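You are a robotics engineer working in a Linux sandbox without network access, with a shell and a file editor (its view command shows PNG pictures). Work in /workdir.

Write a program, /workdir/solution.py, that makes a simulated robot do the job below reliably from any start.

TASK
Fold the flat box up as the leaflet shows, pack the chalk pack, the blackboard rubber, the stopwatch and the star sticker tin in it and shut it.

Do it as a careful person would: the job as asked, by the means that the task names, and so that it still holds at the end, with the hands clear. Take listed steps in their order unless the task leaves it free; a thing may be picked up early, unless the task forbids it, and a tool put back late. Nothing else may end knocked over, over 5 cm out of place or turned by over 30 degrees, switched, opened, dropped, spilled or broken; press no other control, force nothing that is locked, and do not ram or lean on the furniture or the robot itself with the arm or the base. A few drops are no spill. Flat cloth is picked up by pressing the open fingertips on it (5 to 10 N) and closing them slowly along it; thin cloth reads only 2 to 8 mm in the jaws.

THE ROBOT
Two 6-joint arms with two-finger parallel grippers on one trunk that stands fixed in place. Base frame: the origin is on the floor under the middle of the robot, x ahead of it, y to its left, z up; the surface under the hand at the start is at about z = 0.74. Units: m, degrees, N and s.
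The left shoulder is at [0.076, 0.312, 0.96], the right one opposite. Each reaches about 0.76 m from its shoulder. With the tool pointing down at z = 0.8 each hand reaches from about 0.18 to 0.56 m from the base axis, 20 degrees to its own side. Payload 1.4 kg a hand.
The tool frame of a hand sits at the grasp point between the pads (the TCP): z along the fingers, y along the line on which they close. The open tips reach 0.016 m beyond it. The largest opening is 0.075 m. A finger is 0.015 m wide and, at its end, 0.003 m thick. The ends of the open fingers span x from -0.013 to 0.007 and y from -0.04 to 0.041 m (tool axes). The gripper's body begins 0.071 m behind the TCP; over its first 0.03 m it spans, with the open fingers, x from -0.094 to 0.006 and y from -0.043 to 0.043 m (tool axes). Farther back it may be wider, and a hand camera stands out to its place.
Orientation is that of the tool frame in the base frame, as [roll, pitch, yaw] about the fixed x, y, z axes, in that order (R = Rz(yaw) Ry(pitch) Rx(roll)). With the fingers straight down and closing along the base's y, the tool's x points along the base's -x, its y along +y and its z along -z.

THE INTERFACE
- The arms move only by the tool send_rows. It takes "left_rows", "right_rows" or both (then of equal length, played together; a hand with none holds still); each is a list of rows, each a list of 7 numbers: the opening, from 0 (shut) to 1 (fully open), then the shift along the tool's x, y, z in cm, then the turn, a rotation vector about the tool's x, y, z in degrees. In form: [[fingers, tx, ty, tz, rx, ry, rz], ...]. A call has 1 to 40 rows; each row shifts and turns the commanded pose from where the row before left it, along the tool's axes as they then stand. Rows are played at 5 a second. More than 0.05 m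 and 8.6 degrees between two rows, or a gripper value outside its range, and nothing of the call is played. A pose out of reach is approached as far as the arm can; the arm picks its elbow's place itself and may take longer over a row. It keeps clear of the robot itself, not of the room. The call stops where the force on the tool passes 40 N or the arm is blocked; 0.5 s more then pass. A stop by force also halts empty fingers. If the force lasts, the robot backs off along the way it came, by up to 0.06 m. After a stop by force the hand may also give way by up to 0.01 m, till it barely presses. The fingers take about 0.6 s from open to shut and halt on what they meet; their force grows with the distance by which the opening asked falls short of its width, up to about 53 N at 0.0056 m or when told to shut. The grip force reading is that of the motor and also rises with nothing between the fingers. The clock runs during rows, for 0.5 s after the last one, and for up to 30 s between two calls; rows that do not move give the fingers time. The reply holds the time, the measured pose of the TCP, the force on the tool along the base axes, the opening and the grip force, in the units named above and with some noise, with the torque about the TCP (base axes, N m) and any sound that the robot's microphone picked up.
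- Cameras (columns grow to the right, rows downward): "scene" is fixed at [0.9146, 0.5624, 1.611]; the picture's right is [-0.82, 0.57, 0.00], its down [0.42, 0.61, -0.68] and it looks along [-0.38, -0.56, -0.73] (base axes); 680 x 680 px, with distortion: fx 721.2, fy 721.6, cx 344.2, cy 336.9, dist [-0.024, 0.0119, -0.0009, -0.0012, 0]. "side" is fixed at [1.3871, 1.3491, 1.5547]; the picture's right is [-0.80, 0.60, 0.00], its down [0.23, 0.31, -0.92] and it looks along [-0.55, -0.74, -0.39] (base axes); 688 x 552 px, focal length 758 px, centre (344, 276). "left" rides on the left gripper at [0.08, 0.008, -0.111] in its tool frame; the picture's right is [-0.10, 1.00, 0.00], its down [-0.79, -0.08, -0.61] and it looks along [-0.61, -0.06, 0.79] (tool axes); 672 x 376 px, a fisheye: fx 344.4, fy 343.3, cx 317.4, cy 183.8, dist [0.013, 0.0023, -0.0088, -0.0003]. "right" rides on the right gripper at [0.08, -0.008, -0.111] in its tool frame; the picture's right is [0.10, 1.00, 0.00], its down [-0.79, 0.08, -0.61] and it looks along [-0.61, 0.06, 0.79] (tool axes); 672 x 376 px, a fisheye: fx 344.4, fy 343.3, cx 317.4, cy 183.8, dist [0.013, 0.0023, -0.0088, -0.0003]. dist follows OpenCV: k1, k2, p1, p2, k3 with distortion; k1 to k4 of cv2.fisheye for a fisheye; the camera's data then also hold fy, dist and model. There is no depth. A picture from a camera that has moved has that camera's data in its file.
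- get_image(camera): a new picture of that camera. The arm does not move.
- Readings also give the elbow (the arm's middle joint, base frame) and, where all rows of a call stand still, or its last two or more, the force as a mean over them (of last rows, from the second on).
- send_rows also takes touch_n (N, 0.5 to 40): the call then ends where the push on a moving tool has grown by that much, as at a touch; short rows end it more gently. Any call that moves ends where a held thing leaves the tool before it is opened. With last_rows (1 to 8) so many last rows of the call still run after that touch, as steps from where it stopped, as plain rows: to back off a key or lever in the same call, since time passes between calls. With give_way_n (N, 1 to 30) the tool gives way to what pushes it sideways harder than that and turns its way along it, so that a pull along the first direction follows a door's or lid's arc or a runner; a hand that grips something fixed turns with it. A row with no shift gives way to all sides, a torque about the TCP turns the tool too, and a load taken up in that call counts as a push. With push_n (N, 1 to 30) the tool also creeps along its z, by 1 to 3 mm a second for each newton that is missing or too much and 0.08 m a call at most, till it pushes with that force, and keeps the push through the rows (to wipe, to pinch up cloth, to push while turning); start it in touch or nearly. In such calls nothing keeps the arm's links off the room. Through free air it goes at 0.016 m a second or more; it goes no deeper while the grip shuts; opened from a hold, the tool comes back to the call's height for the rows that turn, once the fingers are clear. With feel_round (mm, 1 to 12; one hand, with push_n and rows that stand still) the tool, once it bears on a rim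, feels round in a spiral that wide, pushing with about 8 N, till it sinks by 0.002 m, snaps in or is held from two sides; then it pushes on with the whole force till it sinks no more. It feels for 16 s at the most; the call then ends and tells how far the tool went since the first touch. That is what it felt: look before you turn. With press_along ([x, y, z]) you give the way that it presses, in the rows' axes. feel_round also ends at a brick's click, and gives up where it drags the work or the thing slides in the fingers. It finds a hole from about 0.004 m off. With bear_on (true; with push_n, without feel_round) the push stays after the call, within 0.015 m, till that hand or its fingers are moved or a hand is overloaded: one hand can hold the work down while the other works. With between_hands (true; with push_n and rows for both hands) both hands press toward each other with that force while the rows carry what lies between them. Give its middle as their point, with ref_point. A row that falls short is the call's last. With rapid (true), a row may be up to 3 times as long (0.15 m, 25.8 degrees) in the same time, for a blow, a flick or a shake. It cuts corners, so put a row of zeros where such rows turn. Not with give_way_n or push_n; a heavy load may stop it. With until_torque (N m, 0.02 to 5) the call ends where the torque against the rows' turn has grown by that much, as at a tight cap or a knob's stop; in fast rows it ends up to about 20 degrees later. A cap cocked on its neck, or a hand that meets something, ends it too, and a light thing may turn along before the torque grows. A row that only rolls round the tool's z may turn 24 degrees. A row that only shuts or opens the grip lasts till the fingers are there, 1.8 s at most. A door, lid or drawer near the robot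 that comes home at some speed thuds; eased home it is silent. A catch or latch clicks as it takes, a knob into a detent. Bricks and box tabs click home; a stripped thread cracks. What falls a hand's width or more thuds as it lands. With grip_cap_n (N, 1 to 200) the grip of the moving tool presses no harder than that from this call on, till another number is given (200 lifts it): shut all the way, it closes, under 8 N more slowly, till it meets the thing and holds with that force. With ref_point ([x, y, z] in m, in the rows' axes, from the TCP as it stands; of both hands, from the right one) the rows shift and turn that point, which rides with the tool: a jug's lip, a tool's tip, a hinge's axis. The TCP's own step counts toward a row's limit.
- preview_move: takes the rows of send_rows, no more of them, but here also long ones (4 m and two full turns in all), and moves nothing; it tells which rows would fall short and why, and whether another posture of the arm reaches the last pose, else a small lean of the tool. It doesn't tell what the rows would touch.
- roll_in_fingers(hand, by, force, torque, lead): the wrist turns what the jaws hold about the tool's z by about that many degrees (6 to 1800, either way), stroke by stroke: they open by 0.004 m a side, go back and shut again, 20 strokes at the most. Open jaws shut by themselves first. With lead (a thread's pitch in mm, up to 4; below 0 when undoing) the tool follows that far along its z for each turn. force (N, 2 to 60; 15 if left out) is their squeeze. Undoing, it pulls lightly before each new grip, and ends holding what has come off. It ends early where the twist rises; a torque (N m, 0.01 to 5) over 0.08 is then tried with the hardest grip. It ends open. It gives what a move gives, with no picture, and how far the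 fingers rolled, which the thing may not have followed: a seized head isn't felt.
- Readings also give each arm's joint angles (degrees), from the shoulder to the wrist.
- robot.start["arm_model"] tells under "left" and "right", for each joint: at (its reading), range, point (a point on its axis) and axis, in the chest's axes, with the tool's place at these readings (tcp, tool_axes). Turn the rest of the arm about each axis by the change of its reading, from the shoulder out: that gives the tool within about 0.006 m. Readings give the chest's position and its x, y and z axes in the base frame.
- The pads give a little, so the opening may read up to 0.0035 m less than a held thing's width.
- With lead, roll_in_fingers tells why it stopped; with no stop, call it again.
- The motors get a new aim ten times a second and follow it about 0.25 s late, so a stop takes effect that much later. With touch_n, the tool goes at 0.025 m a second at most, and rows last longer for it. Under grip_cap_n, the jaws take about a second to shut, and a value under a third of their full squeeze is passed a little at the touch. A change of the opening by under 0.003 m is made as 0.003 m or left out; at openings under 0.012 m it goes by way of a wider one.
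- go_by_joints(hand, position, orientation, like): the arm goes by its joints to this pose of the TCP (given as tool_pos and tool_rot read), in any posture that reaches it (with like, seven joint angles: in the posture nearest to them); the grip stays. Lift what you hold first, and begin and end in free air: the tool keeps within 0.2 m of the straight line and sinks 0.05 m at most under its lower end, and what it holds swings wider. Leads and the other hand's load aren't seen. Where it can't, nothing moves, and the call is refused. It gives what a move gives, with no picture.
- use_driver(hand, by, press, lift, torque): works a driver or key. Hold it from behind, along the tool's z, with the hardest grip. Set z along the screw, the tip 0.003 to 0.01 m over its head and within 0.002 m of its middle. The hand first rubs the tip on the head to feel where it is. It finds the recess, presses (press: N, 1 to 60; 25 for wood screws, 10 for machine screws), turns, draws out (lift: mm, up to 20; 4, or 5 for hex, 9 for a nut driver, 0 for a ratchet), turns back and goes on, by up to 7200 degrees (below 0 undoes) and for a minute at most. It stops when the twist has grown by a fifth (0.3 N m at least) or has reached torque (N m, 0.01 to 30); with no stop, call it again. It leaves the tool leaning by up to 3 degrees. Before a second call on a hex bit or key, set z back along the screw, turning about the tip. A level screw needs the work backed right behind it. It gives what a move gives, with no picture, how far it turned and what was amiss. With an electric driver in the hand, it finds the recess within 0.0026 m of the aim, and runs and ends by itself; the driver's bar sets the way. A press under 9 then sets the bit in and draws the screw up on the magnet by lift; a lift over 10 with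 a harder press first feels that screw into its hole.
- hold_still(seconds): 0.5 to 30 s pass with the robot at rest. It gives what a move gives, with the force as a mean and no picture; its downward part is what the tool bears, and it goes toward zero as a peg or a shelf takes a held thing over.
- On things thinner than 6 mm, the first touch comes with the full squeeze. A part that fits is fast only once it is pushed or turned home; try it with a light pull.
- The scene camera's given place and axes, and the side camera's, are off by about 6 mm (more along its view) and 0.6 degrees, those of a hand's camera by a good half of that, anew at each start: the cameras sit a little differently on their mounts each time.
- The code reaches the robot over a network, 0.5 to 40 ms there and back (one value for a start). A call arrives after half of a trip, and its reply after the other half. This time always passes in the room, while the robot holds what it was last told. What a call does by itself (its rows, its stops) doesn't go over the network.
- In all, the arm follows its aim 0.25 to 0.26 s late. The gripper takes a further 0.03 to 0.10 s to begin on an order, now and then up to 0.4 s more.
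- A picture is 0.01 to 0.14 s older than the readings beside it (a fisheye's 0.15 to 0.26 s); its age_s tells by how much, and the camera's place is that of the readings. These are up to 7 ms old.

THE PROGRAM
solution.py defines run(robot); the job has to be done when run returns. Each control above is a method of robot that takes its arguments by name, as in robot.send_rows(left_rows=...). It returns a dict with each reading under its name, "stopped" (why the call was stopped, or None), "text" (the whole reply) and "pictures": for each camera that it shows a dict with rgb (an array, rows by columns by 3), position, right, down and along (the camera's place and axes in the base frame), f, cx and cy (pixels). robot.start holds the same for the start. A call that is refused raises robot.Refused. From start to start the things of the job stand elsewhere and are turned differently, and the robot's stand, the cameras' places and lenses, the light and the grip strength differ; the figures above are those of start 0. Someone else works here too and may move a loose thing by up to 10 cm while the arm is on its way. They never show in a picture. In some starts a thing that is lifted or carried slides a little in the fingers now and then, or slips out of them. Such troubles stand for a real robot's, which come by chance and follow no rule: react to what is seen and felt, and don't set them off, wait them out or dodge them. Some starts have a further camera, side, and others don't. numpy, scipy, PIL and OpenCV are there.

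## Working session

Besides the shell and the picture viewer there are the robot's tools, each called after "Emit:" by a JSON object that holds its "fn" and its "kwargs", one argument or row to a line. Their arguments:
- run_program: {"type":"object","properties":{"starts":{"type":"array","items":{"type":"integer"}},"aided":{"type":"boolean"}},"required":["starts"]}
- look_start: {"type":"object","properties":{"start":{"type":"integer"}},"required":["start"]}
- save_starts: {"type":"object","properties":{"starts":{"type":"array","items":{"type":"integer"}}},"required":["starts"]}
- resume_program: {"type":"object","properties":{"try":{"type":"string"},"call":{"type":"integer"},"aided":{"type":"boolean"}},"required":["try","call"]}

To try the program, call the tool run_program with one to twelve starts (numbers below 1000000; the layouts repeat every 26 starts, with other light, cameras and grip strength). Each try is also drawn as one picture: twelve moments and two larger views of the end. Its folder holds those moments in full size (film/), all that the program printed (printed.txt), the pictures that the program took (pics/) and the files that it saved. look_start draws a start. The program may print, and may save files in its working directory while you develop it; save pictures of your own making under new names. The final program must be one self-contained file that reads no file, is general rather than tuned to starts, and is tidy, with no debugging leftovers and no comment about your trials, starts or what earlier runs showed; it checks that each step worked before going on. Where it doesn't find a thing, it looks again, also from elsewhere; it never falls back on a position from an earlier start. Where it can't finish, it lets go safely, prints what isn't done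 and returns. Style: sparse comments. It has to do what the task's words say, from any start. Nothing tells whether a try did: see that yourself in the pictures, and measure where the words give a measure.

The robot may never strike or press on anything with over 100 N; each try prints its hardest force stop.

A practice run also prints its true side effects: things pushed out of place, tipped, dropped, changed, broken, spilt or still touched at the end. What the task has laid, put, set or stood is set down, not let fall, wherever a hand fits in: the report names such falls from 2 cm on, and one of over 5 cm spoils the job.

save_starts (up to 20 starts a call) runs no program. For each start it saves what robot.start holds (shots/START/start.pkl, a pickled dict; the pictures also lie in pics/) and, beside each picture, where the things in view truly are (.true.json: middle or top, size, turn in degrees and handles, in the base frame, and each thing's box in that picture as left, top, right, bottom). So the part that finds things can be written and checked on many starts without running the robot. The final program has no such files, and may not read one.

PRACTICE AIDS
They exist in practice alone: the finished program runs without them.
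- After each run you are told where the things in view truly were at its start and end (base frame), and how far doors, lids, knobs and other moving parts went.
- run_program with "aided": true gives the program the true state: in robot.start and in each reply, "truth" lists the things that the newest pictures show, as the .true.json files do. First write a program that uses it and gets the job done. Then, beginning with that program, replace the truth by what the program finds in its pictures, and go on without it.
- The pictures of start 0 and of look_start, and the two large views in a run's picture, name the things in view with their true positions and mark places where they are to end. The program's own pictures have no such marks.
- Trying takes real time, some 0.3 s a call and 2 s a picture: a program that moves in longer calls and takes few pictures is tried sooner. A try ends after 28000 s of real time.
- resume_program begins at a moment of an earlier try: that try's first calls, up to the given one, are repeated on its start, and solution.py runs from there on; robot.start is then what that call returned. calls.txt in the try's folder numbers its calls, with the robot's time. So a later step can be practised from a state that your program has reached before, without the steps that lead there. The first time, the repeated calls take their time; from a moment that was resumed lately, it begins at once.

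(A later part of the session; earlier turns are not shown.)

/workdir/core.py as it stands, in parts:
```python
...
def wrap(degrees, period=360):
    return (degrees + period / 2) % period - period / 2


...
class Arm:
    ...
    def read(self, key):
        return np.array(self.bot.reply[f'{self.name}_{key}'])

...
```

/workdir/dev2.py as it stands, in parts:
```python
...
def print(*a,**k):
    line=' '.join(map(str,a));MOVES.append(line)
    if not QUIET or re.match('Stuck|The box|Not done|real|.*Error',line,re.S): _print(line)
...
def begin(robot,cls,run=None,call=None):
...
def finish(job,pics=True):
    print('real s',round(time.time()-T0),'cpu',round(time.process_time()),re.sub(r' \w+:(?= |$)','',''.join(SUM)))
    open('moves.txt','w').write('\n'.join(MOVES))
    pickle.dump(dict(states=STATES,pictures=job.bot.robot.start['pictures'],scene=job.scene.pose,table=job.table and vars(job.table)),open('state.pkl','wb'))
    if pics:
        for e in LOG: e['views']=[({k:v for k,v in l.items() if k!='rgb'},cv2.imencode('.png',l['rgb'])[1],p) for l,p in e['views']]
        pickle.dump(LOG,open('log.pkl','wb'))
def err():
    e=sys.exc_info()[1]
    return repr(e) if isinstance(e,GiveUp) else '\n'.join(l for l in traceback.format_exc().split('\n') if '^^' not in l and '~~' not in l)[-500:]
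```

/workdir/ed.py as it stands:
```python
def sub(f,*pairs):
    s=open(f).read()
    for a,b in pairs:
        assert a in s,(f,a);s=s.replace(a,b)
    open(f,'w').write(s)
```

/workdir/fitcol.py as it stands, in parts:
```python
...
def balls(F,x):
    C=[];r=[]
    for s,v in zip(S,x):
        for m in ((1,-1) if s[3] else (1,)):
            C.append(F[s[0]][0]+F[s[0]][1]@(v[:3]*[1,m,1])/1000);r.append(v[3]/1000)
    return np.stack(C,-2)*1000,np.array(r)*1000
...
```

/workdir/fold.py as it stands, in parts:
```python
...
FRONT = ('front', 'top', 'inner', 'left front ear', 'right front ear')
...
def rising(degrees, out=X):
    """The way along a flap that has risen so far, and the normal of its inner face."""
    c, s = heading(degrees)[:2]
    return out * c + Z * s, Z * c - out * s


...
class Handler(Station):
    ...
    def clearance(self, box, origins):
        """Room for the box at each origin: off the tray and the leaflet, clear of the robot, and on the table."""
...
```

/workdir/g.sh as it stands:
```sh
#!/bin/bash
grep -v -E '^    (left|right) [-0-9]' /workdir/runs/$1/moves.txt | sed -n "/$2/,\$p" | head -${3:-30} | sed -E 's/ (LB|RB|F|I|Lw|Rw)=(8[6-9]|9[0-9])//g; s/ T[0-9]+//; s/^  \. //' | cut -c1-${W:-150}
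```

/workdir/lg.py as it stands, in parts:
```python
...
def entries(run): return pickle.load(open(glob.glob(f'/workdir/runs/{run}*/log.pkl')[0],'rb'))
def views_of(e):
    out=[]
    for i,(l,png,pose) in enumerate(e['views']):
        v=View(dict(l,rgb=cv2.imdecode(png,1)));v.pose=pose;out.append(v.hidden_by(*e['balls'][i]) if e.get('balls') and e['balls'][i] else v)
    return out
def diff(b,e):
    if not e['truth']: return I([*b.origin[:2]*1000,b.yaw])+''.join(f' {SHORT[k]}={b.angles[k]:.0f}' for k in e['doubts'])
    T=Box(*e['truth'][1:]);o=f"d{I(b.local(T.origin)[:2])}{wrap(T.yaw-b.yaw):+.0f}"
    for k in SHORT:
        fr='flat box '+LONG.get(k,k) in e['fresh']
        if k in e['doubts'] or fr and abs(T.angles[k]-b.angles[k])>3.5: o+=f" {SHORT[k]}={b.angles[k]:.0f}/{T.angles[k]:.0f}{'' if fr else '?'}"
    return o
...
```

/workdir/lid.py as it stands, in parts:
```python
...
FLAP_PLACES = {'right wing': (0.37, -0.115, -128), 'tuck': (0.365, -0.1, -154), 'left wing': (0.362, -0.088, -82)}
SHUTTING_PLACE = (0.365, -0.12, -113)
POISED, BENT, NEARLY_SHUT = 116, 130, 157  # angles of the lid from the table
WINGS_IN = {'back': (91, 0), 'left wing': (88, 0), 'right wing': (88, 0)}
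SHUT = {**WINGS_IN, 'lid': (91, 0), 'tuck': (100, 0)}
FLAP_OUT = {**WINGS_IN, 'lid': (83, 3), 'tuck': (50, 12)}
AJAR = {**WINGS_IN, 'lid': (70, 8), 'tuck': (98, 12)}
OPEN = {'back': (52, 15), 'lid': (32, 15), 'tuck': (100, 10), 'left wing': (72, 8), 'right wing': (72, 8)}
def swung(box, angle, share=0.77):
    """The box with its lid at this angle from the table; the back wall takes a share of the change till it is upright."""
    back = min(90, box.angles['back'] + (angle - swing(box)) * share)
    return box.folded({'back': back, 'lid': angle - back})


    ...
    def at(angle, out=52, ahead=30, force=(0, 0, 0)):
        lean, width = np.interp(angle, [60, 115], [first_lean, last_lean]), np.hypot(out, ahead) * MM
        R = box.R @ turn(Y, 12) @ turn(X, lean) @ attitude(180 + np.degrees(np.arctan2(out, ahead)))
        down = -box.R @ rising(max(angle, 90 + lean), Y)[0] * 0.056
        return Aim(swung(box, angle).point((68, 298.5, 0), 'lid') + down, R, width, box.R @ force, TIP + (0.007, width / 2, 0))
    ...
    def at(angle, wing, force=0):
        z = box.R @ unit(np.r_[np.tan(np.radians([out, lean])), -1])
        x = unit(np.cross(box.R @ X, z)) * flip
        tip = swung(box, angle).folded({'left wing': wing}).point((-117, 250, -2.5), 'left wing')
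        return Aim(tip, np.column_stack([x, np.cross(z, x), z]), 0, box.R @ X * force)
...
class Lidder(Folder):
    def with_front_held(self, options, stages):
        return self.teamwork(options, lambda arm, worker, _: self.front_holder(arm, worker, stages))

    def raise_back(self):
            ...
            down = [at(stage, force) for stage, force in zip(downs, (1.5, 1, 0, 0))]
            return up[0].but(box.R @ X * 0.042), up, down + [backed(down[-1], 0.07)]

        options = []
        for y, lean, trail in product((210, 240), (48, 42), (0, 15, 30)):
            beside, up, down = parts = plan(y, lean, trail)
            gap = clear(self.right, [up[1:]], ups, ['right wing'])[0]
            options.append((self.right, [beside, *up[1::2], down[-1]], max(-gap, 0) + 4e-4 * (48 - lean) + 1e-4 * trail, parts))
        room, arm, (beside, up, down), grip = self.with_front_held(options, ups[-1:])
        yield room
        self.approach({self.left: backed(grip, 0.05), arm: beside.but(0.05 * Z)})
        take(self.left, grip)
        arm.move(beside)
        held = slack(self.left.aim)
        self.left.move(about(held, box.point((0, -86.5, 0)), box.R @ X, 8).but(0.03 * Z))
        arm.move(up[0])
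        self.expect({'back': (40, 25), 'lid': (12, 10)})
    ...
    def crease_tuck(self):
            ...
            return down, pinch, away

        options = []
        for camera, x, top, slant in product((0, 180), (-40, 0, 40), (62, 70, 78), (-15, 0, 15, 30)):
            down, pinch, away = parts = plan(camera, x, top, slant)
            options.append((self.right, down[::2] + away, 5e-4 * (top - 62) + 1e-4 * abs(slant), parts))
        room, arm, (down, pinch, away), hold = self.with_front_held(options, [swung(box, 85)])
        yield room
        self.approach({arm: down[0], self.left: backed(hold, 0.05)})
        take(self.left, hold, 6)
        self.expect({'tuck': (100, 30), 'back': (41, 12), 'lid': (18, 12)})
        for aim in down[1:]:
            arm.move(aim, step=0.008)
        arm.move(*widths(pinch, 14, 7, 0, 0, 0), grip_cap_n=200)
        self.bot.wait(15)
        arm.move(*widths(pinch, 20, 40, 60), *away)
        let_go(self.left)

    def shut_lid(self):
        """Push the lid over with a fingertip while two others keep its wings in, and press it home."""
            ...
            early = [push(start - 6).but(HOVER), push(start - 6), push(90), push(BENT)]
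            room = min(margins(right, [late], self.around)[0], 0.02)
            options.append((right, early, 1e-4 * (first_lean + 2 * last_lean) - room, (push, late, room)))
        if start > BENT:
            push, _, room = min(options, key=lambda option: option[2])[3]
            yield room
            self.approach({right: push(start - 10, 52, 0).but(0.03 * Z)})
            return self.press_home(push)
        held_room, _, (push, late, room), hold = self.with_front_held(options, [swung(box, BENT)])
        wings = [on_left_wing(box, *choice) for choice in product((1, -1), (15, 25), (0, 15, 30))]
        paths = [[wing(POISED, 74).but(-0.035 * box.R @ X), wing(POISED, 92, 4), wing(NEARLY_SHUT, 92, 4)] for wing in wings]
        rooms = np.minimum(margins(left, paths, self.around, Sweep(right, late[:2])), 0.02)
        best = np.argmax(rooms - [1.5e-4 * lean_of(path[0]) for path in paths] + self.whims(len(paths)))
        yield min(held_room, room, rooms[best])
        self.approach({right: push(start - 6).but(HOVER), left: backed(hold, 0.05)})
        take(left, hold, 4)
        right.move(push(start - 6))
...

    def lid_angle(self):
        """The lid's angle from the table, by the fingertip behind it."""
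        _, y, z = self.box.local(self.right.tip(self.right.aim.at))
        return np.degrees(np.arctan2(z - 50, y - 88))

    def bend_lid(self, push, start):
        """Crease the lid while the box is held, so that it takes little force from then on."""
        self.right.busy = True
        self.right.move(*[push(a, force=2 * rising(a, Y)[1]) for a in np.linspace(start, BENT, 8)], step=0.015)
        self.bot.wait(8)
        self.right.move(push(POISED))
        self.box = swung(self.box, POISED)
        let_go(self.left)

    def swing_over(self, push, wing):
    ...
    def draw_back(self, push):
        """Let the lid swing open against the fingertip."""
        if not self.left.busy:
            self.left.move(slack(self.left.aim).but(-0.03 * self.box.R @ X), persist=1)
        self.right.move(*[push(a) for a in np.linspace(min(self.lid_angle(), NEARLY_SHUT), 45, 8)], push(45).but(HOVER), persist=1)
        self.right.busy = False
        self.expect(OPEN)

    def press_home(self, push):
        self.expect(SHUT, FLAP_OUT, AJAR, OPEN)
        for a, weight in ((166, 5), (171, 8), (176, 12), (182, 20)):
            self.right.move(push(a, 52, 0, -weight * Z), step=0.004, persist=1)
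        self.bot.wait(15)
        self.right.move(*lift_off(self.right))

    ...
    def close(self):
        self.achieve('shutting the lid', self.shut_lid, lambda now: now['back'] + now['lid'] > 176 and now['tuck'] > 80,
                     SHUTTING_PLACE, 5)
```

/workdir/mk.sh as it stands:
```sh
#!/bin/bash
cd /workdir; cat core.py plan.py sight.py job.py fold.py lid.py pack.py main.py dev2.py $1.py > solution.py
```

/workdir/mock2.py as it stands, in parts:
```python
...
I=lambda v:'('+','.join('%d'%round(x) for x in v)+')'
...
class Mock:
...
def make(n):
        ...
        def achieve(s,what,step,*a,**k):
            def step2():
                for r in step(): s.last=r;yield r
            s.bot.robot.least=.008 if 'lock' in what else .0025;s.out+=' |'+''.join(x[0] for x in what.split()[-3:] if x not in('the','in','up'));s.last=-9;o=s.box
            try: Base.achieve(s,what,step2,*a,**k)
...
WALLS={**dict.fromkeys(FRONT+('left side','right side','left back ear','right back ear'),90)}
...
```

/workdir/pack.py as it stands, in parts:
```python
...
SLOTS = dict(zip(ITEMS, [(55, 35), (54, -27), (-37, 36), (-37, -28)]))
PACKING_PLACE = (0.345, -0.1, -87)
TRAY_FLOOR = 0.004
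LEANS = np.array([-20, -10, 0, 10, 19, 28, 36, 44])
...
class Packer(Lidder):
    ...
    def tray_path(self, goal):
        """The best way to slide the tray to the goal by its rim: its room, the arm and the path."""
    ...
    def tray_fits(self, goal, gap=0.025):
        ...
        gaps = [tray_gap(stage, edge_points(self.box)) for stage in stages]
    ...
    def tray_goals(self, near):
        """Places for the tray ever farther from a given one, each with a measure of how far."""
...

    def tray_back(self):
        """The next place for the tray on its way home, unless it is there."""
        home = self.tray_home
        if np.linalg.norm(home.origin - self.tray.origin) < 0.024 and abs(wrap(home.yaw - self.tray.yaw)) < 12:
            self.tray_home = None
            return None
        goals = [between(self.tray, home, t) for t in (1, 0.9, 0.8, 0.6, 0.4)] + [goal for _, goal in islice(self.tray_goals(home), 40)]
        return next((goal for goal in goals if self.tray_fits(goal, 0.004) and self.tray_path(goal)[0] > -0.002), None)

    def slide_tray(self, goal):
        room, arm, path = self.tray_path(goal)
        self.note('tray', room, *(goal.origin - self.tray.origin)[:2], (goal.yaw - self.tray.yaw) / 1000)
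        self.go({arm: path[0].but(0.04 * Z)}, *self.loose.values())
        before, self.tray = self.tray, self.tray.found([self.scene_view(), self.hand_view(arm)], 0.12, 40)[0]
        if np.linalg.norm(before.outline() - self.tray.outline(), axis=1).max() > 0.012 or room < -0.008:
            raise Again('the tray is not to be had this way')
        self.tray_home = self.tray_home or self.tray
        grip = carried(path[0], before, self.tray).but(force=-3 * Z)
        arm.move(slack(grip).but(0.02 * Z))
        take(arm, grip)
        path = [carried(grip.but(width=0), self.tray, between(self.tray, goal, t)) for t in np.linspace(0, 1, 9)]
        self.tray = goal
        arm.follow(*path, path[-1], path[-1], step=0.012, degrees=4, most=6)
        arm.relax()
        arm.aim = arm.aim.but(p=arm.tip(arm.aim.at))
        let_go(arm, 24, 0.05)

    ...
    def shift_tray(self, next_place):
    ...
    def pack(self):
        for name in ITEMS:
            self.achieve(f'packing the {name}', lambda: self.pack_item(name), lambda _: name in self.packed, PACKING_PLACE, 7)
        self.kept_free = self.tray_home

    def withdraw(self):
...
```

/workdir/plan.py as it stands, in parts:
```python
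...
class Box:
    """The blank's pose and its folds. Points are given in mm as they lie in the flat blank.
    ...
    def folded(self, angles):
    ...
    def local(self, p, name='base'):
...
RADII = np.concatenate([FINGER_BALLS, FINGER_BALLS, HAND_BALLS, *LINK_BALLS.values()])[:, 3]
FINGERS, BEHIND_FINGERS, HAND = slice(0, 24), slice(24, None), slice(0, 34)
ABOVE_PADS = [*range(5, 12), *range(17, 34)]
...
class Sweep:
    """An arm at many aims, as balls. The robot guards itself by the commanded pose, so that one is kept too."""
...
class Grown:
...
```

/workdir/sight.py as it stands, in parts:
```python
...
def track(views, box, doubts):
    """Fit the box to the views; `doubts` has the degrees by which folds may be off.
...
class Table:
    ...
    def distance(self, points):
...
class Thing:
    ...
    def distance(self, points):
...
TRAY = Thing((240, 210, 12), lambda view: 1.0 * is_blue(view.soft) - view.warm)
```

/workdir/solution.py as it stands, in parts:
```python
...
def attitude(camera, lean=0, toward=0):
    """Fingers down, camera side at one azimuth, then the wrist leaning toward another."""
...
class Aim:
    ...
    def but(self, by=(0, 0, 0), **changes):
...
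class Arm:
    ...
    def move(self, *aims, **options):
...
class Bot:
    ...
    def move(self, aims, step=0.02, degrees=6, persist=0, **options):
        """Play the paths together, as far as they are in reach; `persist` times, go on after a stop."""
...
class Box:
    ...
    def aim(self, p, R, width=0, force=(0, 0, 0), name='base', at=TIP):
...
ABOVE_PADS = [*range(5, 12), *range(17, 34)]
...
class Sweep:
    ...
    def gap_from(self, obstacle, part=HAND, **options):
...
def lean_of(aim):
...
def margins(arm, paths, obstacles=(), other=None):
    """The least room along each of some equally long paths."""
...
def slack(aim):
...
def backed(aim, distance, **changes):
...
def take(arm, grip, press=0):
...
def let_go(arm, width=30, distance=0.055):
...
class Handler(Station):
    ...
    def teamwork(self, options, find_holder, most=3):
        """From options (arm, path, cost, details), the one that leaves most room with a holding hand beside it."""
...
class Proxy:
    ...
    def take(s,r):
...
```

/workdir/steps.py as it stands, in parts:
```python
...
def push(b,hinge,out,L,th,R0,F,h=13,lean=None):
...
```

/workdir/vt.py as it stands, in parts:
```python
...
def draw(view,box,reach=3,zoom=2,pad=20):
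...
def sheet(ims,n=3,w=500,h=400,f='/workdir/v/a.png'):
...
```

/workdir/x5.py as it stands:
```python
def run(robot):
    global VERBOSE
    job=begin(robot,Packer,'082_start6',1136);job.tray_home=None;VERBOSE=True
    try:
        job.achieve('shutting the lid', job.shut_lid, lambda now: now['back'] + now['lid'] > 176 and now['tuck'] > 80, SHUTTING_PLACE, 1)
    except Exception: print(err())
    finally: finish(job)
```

```bash
cd /workdir && export OMP_NUM_THREADS=1 OPENBLAS_NUM_THREADS=1 && python - <<'E'
from ed import sub
sub('pack.py',("PACKING_PLACE = (0.345, -0.1, -87)\n",""),("PACKING_PLACE, 7)","LAST_PLACE, 7)"))
sub('lid.py',('SHUTTING_PLACE = (0.365, -0.12, -113)','LAST_PLACE = (0.355, -0.095, -113)'),('''now['tuck'] > 80,
                     SHUTTING_PLACE, 5)''','''now['tuck'] > 80,
                     LAST_PLACE, 5)'''))
E
sed -i 's/SHUTTING_PLACE/LAST_PLACE/' x5.py
cat > t4.py <<'E'
o=j.tray;j.shift_tray(j.tray_aside);j.box=Box([.362,-.088,.74],-82).folded({**WALLS,'back':33,'lid':5,'left wing':72,'right wing':76,'tuck':103});j.pack();j.close();j.withdraw();j.out+=f' home {j.tray_home is None} '+I([*(j.tray.origin-o.origin)[:2]*1000,j.tray.yaw-o.yaw])
E
(time python mock2.py "$(cat t4.py)" > v/mock_a.txt) 2>&1 | grep real; sed -E 's/\([0-9]+,-?[0-9]+,-?[0-9]+\) \|/ |/g; s/ \|[a-z]+ (1[0-9]|20|[5-9])\b//g; s/\|(ps|br|cp) //g; s/ 1[12] / /g; s/ \[.*//' v/mock_a.txt | cut -c1-250
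```

```text
real	2m1.588s
0: |sstc t(19,-71,-8,-3) s(16,28) s(13,0) 13 b(14,10) c(10,0) t(63,71,8,3) home True (0,0,0)
1: t(23,7,187,-39) |sstc s(16,28) s(13,0) 13 t(26,-91,-9,14) b(14,10) c(12,19) 11(345,-105,-113) t(38,34,-71,10) home False (-50,107,-15)
2: t(18,-60,139,-8) |sstc s(16,28) s(13,0) 13 t(65,-21,-8,-13) b(14,10) c(10,0) t(33,81,-131,21) home True (0,0,0)
3: |sstc s(16,28) s(13,0) 13 t(43,-84,23,30) b(14,10) c(12,10) t(70,84,-23,-30) home True (0,0,0)
4: |sstc s(16,28) t(18,-85,20,28) s(13,28) 13 b(14,10) c(12,10) t(59,85,-20,-28) home True (0,0,0)
5: t(16,-61,205,11) |sstc s(16,28) s(13,0) 13 b(14,10) c(10,0) t(52,61,-205,-11) home True (0,0,0)
6: t(28,43,35,7) |sstc s(16,28) s(13,28) 13 b(14,10) t(71,-2,-18,22) c(12,10) t(71,-40,-17,-30) home True (0,0,0)
7: |sstc t(17,-70,48,-9) s(16,28) s(13,0) 13 b(14,10) c(10,0) t(64,70,-48,9) home True (0,0,0)
8: |sstc s(16,28) s(13,19) 13 b(12,19) c(10,0) home True (0,0,0)
9: t(17,19,70,0) |sstc t(17,-90,-39,-57) s(16,28) s(13,28) 13 b(14,10) c(10,0) t(25,70,-32,58) home True (0,0,0)
10: t(24,19,70,0) |sstc s(16,28) s(13,0) 13 b(14,10) c(12,10) t(32,-19,-70,0) home True (0,0,0)
11: t(20,-15,105,-8) |sstc s(16,28) s(13,28) 13 b(14,10) c(12,10) t(71,15,-105,8) home True (0,0,0)
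12: |sstc t(15,-140,18,-16) s(16,28) s(13,28) 13 b(14,10) c(12,10) t(18,140,-18,16) home True (0,0,0)
13: |sstc t(13,-140,18,-16) s(16,28) s(13,28) 13 b(14,10) c(10,0) t(45,140,-18,16) home True (0,0,0)
14: t(20,-9,92,-30) |sstc s(16,28) s(13,19) 13 b(14,10) c(10,0) t(71,9,-92,30) home True (0,0,0)
15: t(21,87,28,-10) |sstc t(21,-153,41,-36) s(16,28) s(13,28) 13 b(14,10) c(12,10) t(32,66,-69,46) home True (0,0,0)
16: |sstc t(21,-44,-1,2) s(16,28) s(13,28) 13 b(14,10) c(10,0) t(71,44,1,-2) home True (0,0,0)
17: t(19,-49,79,90) |sstc s(16,28) s(13,0) 13 t(26,-84,-45,8) b(14,10) c(12,10) t(14,133,-34,-98) home True (0,0,0)
18: |sstc s(16,28) s(13,19) 13 b(14,10) c(10,0) home True (0,0,0)
19: |sstc s(16,28) s(12,0) 13 t(18,-102,-10,3) b(11,28) c(12,19) t(18,102,10,-3) home True (0,0,0)
20: t(28,-48,188,49) |sstc s(16,28) s(13,0) 13 t(24,-94,-28,28) b(14,10) c(12,19) t(13,142,-161,-77) home True (0,0,0)
21: |sstc t(17,-97,15,9) s(16,28) s(13,28) 13 b(14,10) c(12,10) t(51,97,-15,-9) home True (0,0,0)
22: t(28,17,65,34) |sstc s(16,28) s(13,0) 13 b(14,10) c(10,0) t(30,-15,-59,-30) home True (2,7,3)
23: |sstc t(15,-71,-8,-3) s(16,28) s(13,0) 13 b(14,10) c(10,0) t(55,71,8,3) home True (0,0,0)
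24: t(20,37,49,18) |sstc s(16,28) s(13,0) 13 b(14,10) c(10,0) t(71,-37,-49,-18) home True (0,0,0)
25: t(24,34,110,-67) |sstc s(16,28) s(13,0) 13 b(10,28) c(11,28) t(18,-34,-110,67) home True (0,0,0)
```

```bash
cd /workdir && export OMP_NUM_THREADS=1 OPENBLAS_NUM_THREADS=1 && python - <<'E'
from ed import sub
s=open('pack.py').read()
a=s.index('    def tray_back(');b=s.index('    def slide_tray(')
s=s[:a]+'''    def tray_back(self):
        """The next place for the tray on its way home, unless it is there."""
        def astray(tray):
            return np.hypot(np.linalg.norm(tray.origin - self.tray_home.origin), 0.002 * wrap(tray.yaw - self.tray_home.yaw))

        if astray(self.tray) < 0.026:
            self.tray_home = None
            return None
        return next((goal for _, goal in self.tray_goals(self.tray_home) if astray(goal) < 0.8 * astray(self.tray)
                     and self.tray_fits(goal, 0.006) and self.tray_path(goal)[0] > 0.002), None)

'''+s[b:]
open('pack.py','w').write(s)
sub('pack.py',("self.kept_free = self.tray_home\n","self.kept_free = self.tray_home and Grown(self.tray_home, 0.012)\n"))
E
(time python mock2.py "$(cat t4.py)" 1 5 10 11 17 20 22 25 > v/mock_a.txt) 2>&1 | grep real; sed -E 's/\([0-9]+,-?[0-9]+,-?[0-9]+\) \|/ |/g; s/ \|[a-z]+ (1[0-9]|20|[5-9])\b//g; s/\|(ps|br|cp) //g; s/ 1[12] / /g' v/mock_a.txt | cut -c1-250
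cat > x5.py <<'E'
def run(robot):
    global VERBOSE
    job=begin(robot,Packer,'082_start6',1136);job.tray_home=None;VERBOSE=True
    try:
        job.achieve('shutting the lid', job.shut_lid, lambda now: now['back'] + now['lid'] > 176 and now['tuck'] > 80, LAST_PLACE, 1)
    except Exception: print(err())
    finally: finish(job)
E
./mk.sh x5
```

```text
real	0m36.076s
1: t(23,7,187,-39) |sstc s(16,28) s(13,0) 13 t(26,-91,-9,14) b(14,10) c(12,19) 11(335,-105,-113) t(24,101,-142,19) t(40,-18,-36,5) home True (0,0,0) [308c 10e 11s]
5: t(16,-61,205,11) |sstc s(16,28) s(13,0) 13 b(14,10) c(10,0) t(52,61,-205,-11) home True (0,0,0) [242c 7e 8s]
10: t(24,19,70,0) |sstc s(16,28) s(13,0) 13 b(14,10) c(12,10) t(32,-19,-70,0) home True (0,0,0) [246c 7e 7s]
11: t(20,-15,105,-8) |sstc s(16,28) s(13,28) 13 b(14,10) c(12,10) 11(345,-105,-113) t(71,15,-105,8) home True (0,0,0) [258c 9e 8s]
17: t(19,-49,79,90) |sstc s(16,28) s(13,0) 13 t(26,-84,-45,8) b(14,10) c(12,10) t(14,133,-34,-98) home True (0,0,0) [268c 8e 9s]
20: t(28,-48,188,49) |sstc s(16,28) s(13,0) 13 t(24,-94,-28,28) b(14,10) c(12,19) t(13,142,-161,-77) home True (0,0,0) [268c 8e 9s]
22: t(28,17,65,34) |sstc s(16,28) s(13,0) 13 b(14,10) c(10,0) 11(355,-115,-113) t(36,-17,-65,-34) home True (0,0,0) [254c 9e 8s]
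25: t(24,34,110,-67) |sstc s(16,28) s(13,0) 13 b(10,28) c(11,28) t(18,-34,-110,67) home True (0,0,0) [242c 7e 8s]
```

Emit:
{"fn": "resume_program", "kwargs": {
  "try": "082_start6",
  "call": 1136,
  "aided": true
}}

```text
start 6: the program ran to its end; ended at 1630 s after 91 calls; force stops 0; side effects: none; picture: runs/084_start6/film.png
truly, at the start (base frame, m): flat box middle [0.339, -0.198, 0.741], turned -73.0 degrees; chalk pack middle [0.557, 0.215, 0.754], turned -90.0 degrees; flat box inside top [0.341, -0.198, 0.743], turned -73.0 degrees; blackboard rubber middle [0.464, 0.218, 0.754], turned -97.0 degrees; stopwatch middle [0.551, 0.102, 0.753], turned -83.0 degrees; star sticker tin middle [0.456, 0.109, 0.753], turned -108.0 degrees; flat box left side middle [0.302, -0.078, 0.741], turned to 0.0 degrees (shut 90.0, open 0.0); flat box left back ear middle [0.408, -0.045, 0.741], turned to 0.0 degrees (shut 90.0, open 0.0); flat box left front ear middle [0.194, -0.111, 0.741], turned to 0.0 degrees (shut 90.0, open 0.0); flat box back wall middle [0.445, -0.165, 0.741], turned to 0.0 degrees (shut 90.0, open 0.0); flat box front wall middle [0.233, -0.231, 0.741], turned to 0.0 degrees (shut 90.0, open 0.0); flat box wall top middle [0.206, -0.24, 0.741], turned to -0.0 degrees (shut 90.0, open 0.0); flat box inner wall middle [0.18, -0.248, 0.741], turned to -0.0 degrees (shut 90.0, open 0.0); flat box right side middle [0.376, -0.319, 0.741], turned to 0.0 degrees (shut 90.0, open 0.0); flat box left lid wing middle [0.515, -0.022, 0.741], turned to 0.0 degrees (shut 90.0, open 0.0); flat box lid middle [0.547, -0.134, 0.741], turned to 0.0 degrees (shut 90.0, open 0.0)
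truly, at the end (base frame, m): flat box middle [0.34, -0.086, 0.741], turned -115.0 degrees; chalk pack middle [0.339, -0.03, 0.753], turned 66.0 degrees; flat box inside top [0.341, -0.087, 0.743], turned -115.0 degrees; blackboard rubber middle [0.395, -0.057, 0.753], turned 66.0 degrees; stopwatch middle [0.299, -0.122, 0.752], turned -165.0 degrees; star sticker tin middle [0.348, -0.152, 0.752], turned 110.0 degrees; flat box right back ear middle [0.385, -0.188, 0.766], turned to 90.0 degrees (shut 90.0, open 0.0); flat box right lid wing middle [0.301, -0.176, 0.769], turned to 87.9 degrees (shut 90.0, open 0.0); flat box right side middle [0.298, -0.178, 0.766], turned to 90.3 degrees (shut 90.0, open 0.0); flat box back wall middle [0.419, -0.122, 0.766], turned to 89.7 degrees (shut 90.0, open 0.0); flat box lid middle [0.345, -0.088, 0.788], turned to 92.2 degrees (shut 90.0, open 0.0); flat box wall top middle [0.264, -0.051, 0.791], turned to 81.1 degrees (shut 90.0, open 0.0); flat box left back ear middle [0.446, -0.054, 0.766], turned to 90.0 degrees (shut 90.0, open 0.0); flat box front wall middle [0.261, -0.05, 0.766], turned to 89.5 degrees (shut 90.0, open 0.0); flat box inner wall middle [0.267, -0.053, 0.767], turned to 97.9 degrees (shut 90.0, open 0.0); flat box lid flap middle [0.275, -0.057, 0.766], turned to 103.3 degrees (shut 90.0, open 0.0)
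truly, parts that move: flat box left side turns from 90 (shut) to 0 (open) degrees: 0 at the start, 0 to 90.5 on the way, 90.4 at the end; flat box left back ear turns from 90 (shut) to 0 (open) degrees: 0 at the start, 0 to 90 on the way, 90 at the end; flat box left front ear turns from 90 (shut) to 0 (open) degrees: 0 at the start, 0 to 0 on the way, 0 at the end; flat box back wall turns from 90 (shut) to 0 (open) degrees: 0 at the start, 0 to 90.5 on the way, 89.7 at the end; flat box front wall turns from 90 (shut) to 0 (open) degrees: 0 at the start, 0 to 89.6 on the way, 89.5 at the end; flat box wall top turns from 90 (shut) to 0 (open) degrees: -0 at the start, -0 to 81.6 on the way, 81.1 at the end; flat box inner wall turns from 90 (shut) to 0 (open) degrees: -0 at the start, -0 to 98.9 on the way, 97.9 at the end; flat box right side turns from 90 (shut) to 0 (open) degrees: 0 at the start, 0 to 90.3 on the way, 90.3 at the end
(67,37,141) F(0,7,4) w61
  . #1170 d(-3,-6)+1 I=90 lid=27 tk=119 T82 |l (-83,-85,23) F(0,-1,5) w9 |r (67,36,141) F(0,5,4) w61
  . #1172 d(-3,-6)+1 I=90 lid=22 tk=109 T82 |l (-83,-85,23) F(0,-1,4) w9 |r (68,47,147) F(0,-4,-1) w61
  . #1174 d(-3,-6)+1 I=90 lid=22 tk=104 T81 |l (-82,-83,79) F(0,0,-3) w30 |r (68,47,148) F(1,-3,0) w61
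  . #1176 d(-3,-6)+2 I=90 B=90 lid=22 tk=104 T81 |l (-187,-107,203) F(2,3,0) w30 |r (68,47,148) F(1,-3,0) w61
  . #1178 d(-3,-6)+1 B=90 lid=21 tk=104 |l (-149,13,159) F(0,-8,-2) w0 |r (68,47,148) F(1,-2,0) w61
  . #1180 d(-3,-7)+1 B=90 lid=21 tk=104 |l (-113,18,145) F(-2,-9,-2) w0 |r (69,46,149) F(-1,6,1) w51
  . #1182 d(-2,-10)+0 B=90 lid=21 tk=104 Lw=90 Rw=95 |l (-96,15,146) F(-3,0,1) w0 |r (67,45,148) F(1,7,1) w43
  . #1184 d(-1,-14)-2 B=90 lid=26 tk=104 Lw=91 Rw=95 |l (-96,5,136) F(1,8,0) w0 |r (68,29,142) F(-1,6,0) w43
  . #1186 d(-1,-16)-2 B=90 lid=31 tk=104 Lw=91 Rw=96 |l (-96,-5,127) F(-1,4,0) w0 |r (67,20,136) F(1,1,1) w46
  . #1188 d(-1,-17)-2 B=90 tk=104 Lw=91 Rw=98 |l (-96,-14,118) F(-2,7,0) w0 |r (66,13,128) F(2,3,2) w47
  . #1190 d(-1,-17)-2 I=90 tk=104 Lw=90 Rw=100 T81 |l (-97,-22,108) F(-3,3,2) w0 |r (65,8,121) F(1,5,2) w47
  . #1192 d(-1,-17)-2 I=90 lid=47 tk=104 Lw=90 Rw=105 T81 |l (-98,-29,98) F(-3,3,0) w0 |r (63,3,112) F(4,2,4) w47
  . #1194 d(-1,-17)-2 I=90 lid=56 tk=104 Lw=88 Rw=104 T81 |l (-99,-35,87) F(-3,3,-1) w0 |r (62,-3,100) F(2,1,8) w50
  . #1196 d(-1,-17)-3 I=90 lid=65 tk=104 Lw=91 Rw=106 T81 |l (-98,-36,77) F(-3,2,3) w0 |r (62,-10,87) F(4,1,8) w51
  . #1198 d(-1,-17)-3 I=90 B=90 lid=67 tk=104 Lw=88 Rw=88 T81 |l (-166,-28,95) F(1,0,-3) w0 |r (69,-10,84) F(1,-1,2) w54
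  . #1200 d(-1,-17)-3 I=90 lid=73 tk=104 T81 |r (69,-13,76) F(0,1,5) w54
  . #1202 d(-1,-17)-3 I=90 lid=83 tk=103 T81 |r (71,-16,61) F(-1,2,4) w54
  . #1204 d(0,-17)-3 I=90 tk=103 T81 |r (78,-18,47) F(-2,2,8) w54
  . #1206 d(0,-17)-3 I=90 tk=103 T81 |r (78,-18,46) F(2,0,25) w54
  . #1207 d(-1,-17)-3 I=90 tk=103 T81 |r (78,-18,46) F(2,0,24) w54
  . #1209 d(-1,-17)-3 I=90 tk=103 T81 |r (70,-16,118) F(1,0,-3) w54
  . #1216 d(-2,-8)+1 I=90 tk=103 T81 |l (-341,-142,204) F(-1,2,1) w0
  . #1218 d(-2,-8)+1 I=90 tk=103 T81 |r (158,96,203) F(0,-1,-3) w54
  . #1221 d(-2,-8)+1 I=90 tk=103 T81 |r (116,101,180) F(2,-2,-2) w54
  . #1225 d(-2,-9)+1 I=90 tk=103 T81 |l (-152,-224,167) F(-1,-1,0) w0
  look v5 s0.63 (346,-91,-116) #1227 t1630 d(-2,-7)+1 I=96/90 B=92/90 lid=88/92 tk=74/103 Lw=88/88? Rw=88/88
GiveUp('shutting the lid')
real s 203 cpu 25  sl:c
```

```bash
cd /workdir && ./g.sh 084_start6 'shutting' 18 | tail -9; cat lg5.py; cat lg.py
```

```text
#1159 d(-4,-5)+1 Rw=75 |r (101,279,106) F(3,-9,0) w61
#1163 d(-4,-5)+2 Rw=75 |l (-83,-84,25) F(0,-1,2) w36
#1165 d(-3,-6)+2 Rw=75 |l (-83,-85,23) F(0,-1,6) w9
#1167 d(-3,-6)+2 Rw=75 |l (-83,-85,23) F(1,0,5) w9 |r (68,288,41) F(0,0,2) w61
#1169 d(-3,-6)+1 lid=27 tk=118 |l (-83,-85,23) F(-1,0,6) w9 |r (67,37,141) F(0,7,4) w61
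#1170 d(-3,-6)+1 lid=27 tk=119 |l (-83,-85,23) F(0,-1,5) w9 |r (67,36,141) F(0,5,4) w61
#1172 d(-3,-6)+1 lid=22 tk=109 |l (-83,-85,23) F(0,-1,4) w9 |r (68,47,147) F(0,-4,-1) w61
#1174 d(-3,-6)+1 lid=22 tk=104 |l (-82,-83,79) F(0,0,-3) w30 |r (68,47,148) F(1,-3,0) w61
#1176 d(-3,-6)+2 B=90 lid=22 tk=104 |l (-187,-107,203) F(2,3,0) w30 |r (68,47,148) F(1,-3,0) w61
import sys;run,ns=sys.argv[1],[int(a) for a in sys.argv[2:]];sys.argv=['']
from lg2 import *
src=open('lid.py').read();exec(src[src.index('WINGS_IN ='):src.index('def swung')])
E=entries(run);S=pickle.load(open(f'/workdir/runs/{run}/state.pkl','rb'))['states']
for n in ns:
  for e in {x['n']:x for x in E if max(k for k in S if k<n)<x['n']<=n}.values():
    B=balls_of(pickle.loads(S[n]));vs=views_of(e);vs=[v.hidden_by(*B) for v in vs] if e['n']==n and len(vs)<4 else vs;p=Box(*e['prior'][1:]);T=Box(*e['truth'][1:]);o=f"#{e['n']} v{len(vs)} true {I([T.angles[k] for k in('back','lid','tuck')])}"
    for nm in('SHUT','FLAP_OUT','AJAR','OPEN'):
        f=globals()[nm];b,ev,s,sp=track(vs,p.folded({k:a for k,(a,d) in f.items()}),{k:d for k,(a,d) in f.items() if d});o+=f" {nm}{I([b.angles[k] for k in('back','lid','tuck')])} e{ev:.0f} s{s:.2f}"
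    print(o)
"""replay tracker log: lg.py run [idx...] ; draws last listed"""
import glob
exec(open('/workdir/vt.py').read())
SHORT={'left side':'Ls','right side':'Rs','left front ear':'LF','right front ear':'RF','left back ear':'LB','right back ear':'RB','front':'F','inner':'I','back':'B','lid':'lid','tuck':'tk','left wing':'Lw','right wing':'Rw'}
LONG={'front':'front wall','top':'wall top','inner':'inner wall','back':'back wall','tuck':'lid flap','left wing':'left lid wing','right wing':'right lid wing'}
I=lambda v:'('+','.join('%d'%round(x) for x in v)+')'
def entries(run): return pickle.load(open(glob.glob(f'/workdir/runs/{run}*/log.pkl')[0],'rb'))
def views_of(e):
    out=[]
    for i,(l,png,pose) in enumerate(e['views']):
        v=View(dict(l,rgb=cv2.imdecode(png,1)));v.pose=pose;out.append(v.hidden_by(*e['balls'][i]) if e.get('balls') and e['balls'][i] else v)
    return out
def diff(b,e):
    if not e['truth']: return I([*b.origin[:2]*1000,b.yaw])+''.join(f' {SHORT[k]}={b.angles[k]:.0f}' for k in e['doubts'])
    T=Box(*e['truth'][1:]);o=f"d{I(b.local(T.origin)[:2])}{wrap(T.yaw-b.yaw):+.0f}"
    for k in SHORT:
        fr='flat box '+LONG.get(k,k) in e['fresh']
        if k in e['doubts'] or fr and abs(T.angles[k]-b.angles[k])>3.5: o+=f" {SHORT[k]}={b.angles[k]:.0f}/{T.angles[k]:.0f}{'' if fr else '?'}"
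    return o
if __name__=='__main__':
    E=entries(sys.argv[1]);idx=[int(a) for a in sys.argv[2:]] or range(len(E))
    for i in idx:
        e=E[i];vs=views_of(e);t0=time.time();b,ev,s,sp=track(vs,Box(*e['prior'][1:]),e['doubts'])
        print(i,'#',e['n'],'prior',diff(Box(*e['prior'][1:]),e),'->',diff(b,e),f'v{len(vs)} s{s:.2f}',{SHORT.get(k,k):round(float(v),1) for k,v in sp.items() if k in e['doubts'] or k=='place'},f'{time.time()-t0:.1f}s')
    sheet([draw(v,b) for v in vs],n=2,w=640,h=420)
```

```bash
cd /workdir && export OMP_NUM_THREADS=1 OPENBLAS_NUM_THREADS=1 && cat vt.py; cat > t5.py <<'E'
import sys;run=sys.argv[1];sys.argv=['']
from lg import *
E=entries(run)
for e in E[1:]:
    vs=views_of(e);b,ev,s,sp=track(vs,Box(*e['prior'][1:]),e['doubts']);print(e['n'],len(vs),I([b.angles[k] for k in('back','lid','tuck')]),diff(b,e)[:12],f'e{ev:.1f} s{s:.2f}')
e=E[-4];vs=views_of(e);b=track(vs,Box(*e['prior'][1:]),e['doubts'])[0];sheet([draw(v,b) for v in vs[1:]],n=2,w=640,h=380)
E
python t5.py 084_start6
```

```text
from tl import load,truth
import pickle,time,sys
exec(''.join(open(f'/workdir/{f}.py').read() for f in('core','plan','sight')))
np.set_printoptions(suppress=True,linewidth=170,precision=1)
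def tbox(t):
    fb=t['flat box'];yaw=fb['yaw']
    if 'flat box back wall' in t and 'flat box front wall' in t:
        d=np.array(t['flat box back wall']['pivot'])-t['flat box front wall']['pivot'];yaw=np.degrees(np.arctan2(d[1],d[0]))-90
    return Box([*fb['centre'][:2],.74],yaw)
def draw(view,box,reach=3,zoom=2,pad=20):
    e=Edges(view,box).match(reach);im=cv2.resize(view.lens['rgb'][...,::-1],None,fx=zoom,fy=zoom,interpolation=cv2.INTER_CUBIC)
    for uv,al,f,s in zip(e.uv,e.along,e.found,e.seen):
        a,b=[tuple(np.rint(((uv+k*al+.5)*zoom-.5)*16).astype(int)) for k in(-3,3)];cv2.line(im,a,b,(0,255,0) if f else(0,0,255) if s else(255,128,0),1,cv2.LINE_AA,4)
    if not len(e.uv): return im
    lo=np.maximum(e.uv.min(0)-pad,0).astype(int)*zoom;hi=(e.uv.max(0)+pad).astype(int)*zoom
    return im[lo[1]:hi[1],lo[0]:hi[0]]
def sheet(ims,n=3,w=500,h=400,f='/workdir/v/a.png'):
    out=[]
    for im in ims:
        k=min(w/im.shape[1],h/im.shape[0]);im=cv2.resize(im,None,fx=k,fy=k,interpolation=cv2.INTER_AREA if k<1 else cv2.INTER_CUBIC);o=np.zeros((h,w,3),np.uint8);o[:im.shape[0],:im.shape[1]]=im[:h,:w];out.append(o)
    while len(out)%n: out.append(0*out[0])
    cv2.imwrite(f,np.vstack([np.hstack(out[i:i+n]) for i in range(0,len(out),n)]))
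1214 3 (90,92,100) d(-2,-8)+1 I e97.8 s0.83
1214 3 (90,91,60) d(-2,-8)+1 I e94.3 s0.84
1214 3 (89,92,114) d(-2,-8)+1 I e97.9 s0.82
1214 3 (92,23,105) d(-1,-6)+1 I e76.7 s0.60
1219 3 (89,92,100) d(-2,-8)+1 I e116.0 s0.82
1219 3 (90,90,60) d(-1,-7)+1 I e113.9 s0.82
1219 3 (89,92,118) d(-2,-7)+1 I e117.4 s0.82
1219 3 (91,20,122) d(-1,-6)+1 I e93.0 s0.61
1223 4 (91,90,100) d(-2,-9)+1 I e155.2 s0.82
1223 4 (91,90,60) d(-2,-8)+1 I e156.0 s0.82
1223 4 (92,88,119) d(-2,-8)+1 I e153.8 s0.78
1223 4 (39,30,109) d(-1,-7)+1 I e83.6 s0.49
1227 5 (91,90,100) d(-2,-9)+1 I e200.0 s0.83
1227 5 (92,88,74) d(-2,-7)+1 I e209.6 s0.78
1227 5 (92,87,80) d(-2,-7)+1 I e208.5 s0.80
1227 5 (92,21,101) d(-2,-6)+1 I e150.8 s0.63
```

View /workdir/v/a.png

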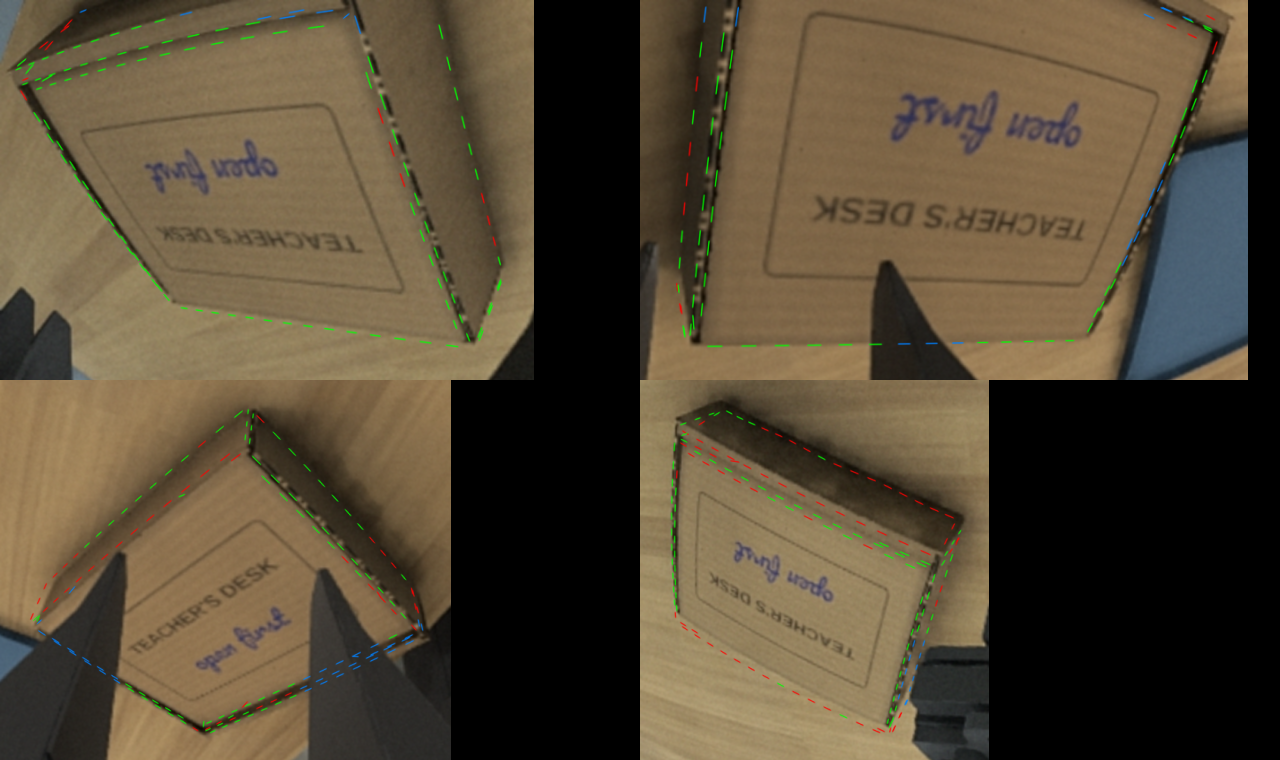

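```bash
cd /workdir && export OMP_NUM_THREADS=1 OPENBLAS_NUM_THREADS=1 && python - <<'E'
from ed import sub
sub('lid.py',("FLAP_OUT = {**WINGS_IN, 'lid': (83, 3), 'tuck': (50, 12)}\n",""),("'lid': (70, 8), 'tuck': (98, 12)}","'lid': (72, 8), 'tuck': (100, 0)}"),
("SHUT, FLAP_OUT, AJAR","SHUT, AJAR"),("self.with_front_held(options, [swung(box, BENT)])","self.with_front_held(options, [swung(box, a) for a in (100, 110, 120, BENT)])"),
(''' > 176 and now['tuck'] > 80,
                     LAST_PLACE, 5)''',''' > 176.5, LAST_PLACE, 5)'''),("force=2 * rising(a, Y)[1]) for a in np.linspace(start, BENT, 8)","force=a / 45 * rising(a, Y)[1]) for a in np.linspace(start, BENT, 8)"))
E
cat > sc3.py <<'E'
import sys;sys.argv=['','']
from mock2 import *
def f(yaw):
    j=make(6);j.tray=TRAY.at((.9,.9,.74),0);j.table.inset[:]=1;j.table.clearance[:]=1;out=f'{yaw:5}'
    for x in(.33,.355,.38):
        out+=' |'
        for y in(-.06,-.095,-.13):
            j.box=Box([x,y,.74],yaw).folded({**WALLS,'back':33,'lid':5,'left wing':72,'right wing':76,'tuck':103});out+=f'{1000*next(j.shut_lid()):4.0f}'
    return out
with Pool(2) as p: print(*p.map(f,(-105,-113,-121)),sep='\n')
j=make(6);j.box=Box([.355,-.095,.74],-113).folded({**WALLS,'back':33,'lid':5,'left wing':72,'right wing':76,'tuck':103})
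w=j.with_front_held;R=[];j.with_front_held=lambda *a:(R.append(w(*a)),R[-1])[1];next(j.shut_lid());h=R[0][3];print(j.box.local(h.p),np.round(j.box.R.T@h.R,2))
s=Sweep(j.left,[h])
for a in(100,110,117,124,130):
    g=swung(j.box,a).distance(s.balls[0],FRONT)-RADII;print(a,g.argmin(),round(1000*g.min()),j.box.local(s.balls[0,g.argmin()]).round())
E
python sc3.py
```

```text
 -105 |  16  13  10 |  18  16  13 |  18  18  17
 -113 |  16  15  14 |  18  18  18 |  18  18  18
 -121 |   7   8   5 |  13  18  15 |  18  18  18
[-75. -83.  24.] [[-1.  0.  0.]
 [ 0.  1.  0.]
 [ 0.  0. -1.]]
100 34 11 [ -3. -26. 196.]
110 34 -17 [ -3. -26. 196.]
117 34 -20 [ -3. -26. 196.]
124 34 -23 [ -3. -26. 196.]
130 34 -23 [ -3. -26. 196.]
```

```bash
cd /workdir && export OMP_NUM_THREADS=1 OPENBLAS_NUM_THREADS=1 && python - <<'E'
from ed import sub
sub('plan.py',("slice(24, None), slice(0, 34)","slice(24, None), slice(0, 38)"))
sub('lid.py',("self.with_front_held(options, ups[-1:])","self.with_front_held(options, ups[-3:])"))
E
python sc3.py; python sc.py back
```

```text
 -105 | -23 -23 -23 | -23 -23 -23 | -23 -23 -23
 -113 | -23 -23 -23 | -23 -23 -23 | -23 -23 -23
 -121 | -23 -23 -23 | -23 -23 -23 | -23 -23 -23
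[-75. -83.  24.] [[ 0.94  0.    0.34]
 [ 0.   -1.   -0.  ]
 [ 0.34  0.   -0.94]]
100 16 -3 [-92. -59.  54.]
110 16 -3 [-92. -59.  54.]
117 16 -3 [-92. -59.  54.]
124 16 -3 [-92. -59.  54.]
130 16 -3 [-92. -59.  54.]
back
 -120 |  10   3   8  -2 |  10  10  10  10 |  10  10  10  10
 -132 |  -6  -1   5  -4 |  10  10  10   8 |  16  10  10  10
 -144 | -20 -19 -18  -7 |  -5  -6  -6   4 |  10  10   8 -14
 -156 | -21 -22 -32 -30 |  -5 -15 -25 -17 |   7  -5 -18 -16
 -168 | -55 -43 -28 -30 | -40 -31 -18 -25 | -24 -16 -14 -18
```

```bash
cd /workdir && export OMP_NUM_THREADS=1 OPENBLAS_NUM_THREADS=1 && python - <<'E'
from ed import sub
sub('lid.py',("""        held_room, _, (push, late, room), hold = self.with_front_held(options, [swung(box, a) for a in (100, 110, 120, BENT)])
""","""        held_room, _, (push, late, room), stop = self.teamwork(options, lambda arm, worker, _: self.backstop(arm, worker))
"""),("""left: backed(hold, 0.05)})
        take(left, hold, 4)
        right.move(push(start - 6))
""","""left: backed(stop, 0.04)})
        self.bot.move({left: [stop], right: [push(start - 6)]})
"""),('''    def lid_angle(self):''','''    def backstop(self, arm, worker):
        """Where shut fingertips before the front wall keep the box from sliding while the lid comes over, and their room."""
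        stops = [self.box.aim((x, -95, 22), attitude(camera, lean, toward))
                 for x, camera, lean, toward in product((0, 30), range(0, 360, 30), (25, 35, 45), (-100, -125, -150))]
        room = margins(arm, [[stop, backed(stop, 0.04)] for stop in stops], self.around, worker)
        sweep = Sweep(arm, stops)
        room = np.min([room, sweep.gap_from(self.box, ABOVE_PADS) + 0.012]
                      + [sweep.gap_from(swung(self.box, a), skip=FRONT) - 0.004 for a in (110, 120, BENT)], 0)
        best = np.argmax(np.minimum(room, 0.02) - [1e-4 * lean_of(stop) for stop in stops])
        return stops[best], room[best]

    def lid_angle(self):'''),
("        self.box = swung(self.box, POISED)\n        let_go(self.left)\n","        self.box = swung(self.box, POISED)\n        self.left.move(backed(self.left.aim, 0.04))\n"),
("""        if not self.left.busy:
            self.left.move(slack(self.left.aim).but(-0.03 * self.box.R @ X), persist=1)
""","""        self.left.move(slack(self.left.aim).but(self.box.R @ [-0.025, -0.01, 0.01]), persist=1)
"""),("while the box is held","while the box can't slide"))
E
sed -i '/^j=make(6);j.box/,$d' sc3.py; python sc3.py; ./mk.sh x5; sed -i 's/;VERBOSE=True//' x5.py solution.py
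```

```text
 -105 |  12  12  12 |  20  20  20 |  20  20  20
 -113 |  12  12  12 |  20  20  20 |  20  20  20
 -121 |   7   8   5 |  13  18  15 |  18  20  20
```

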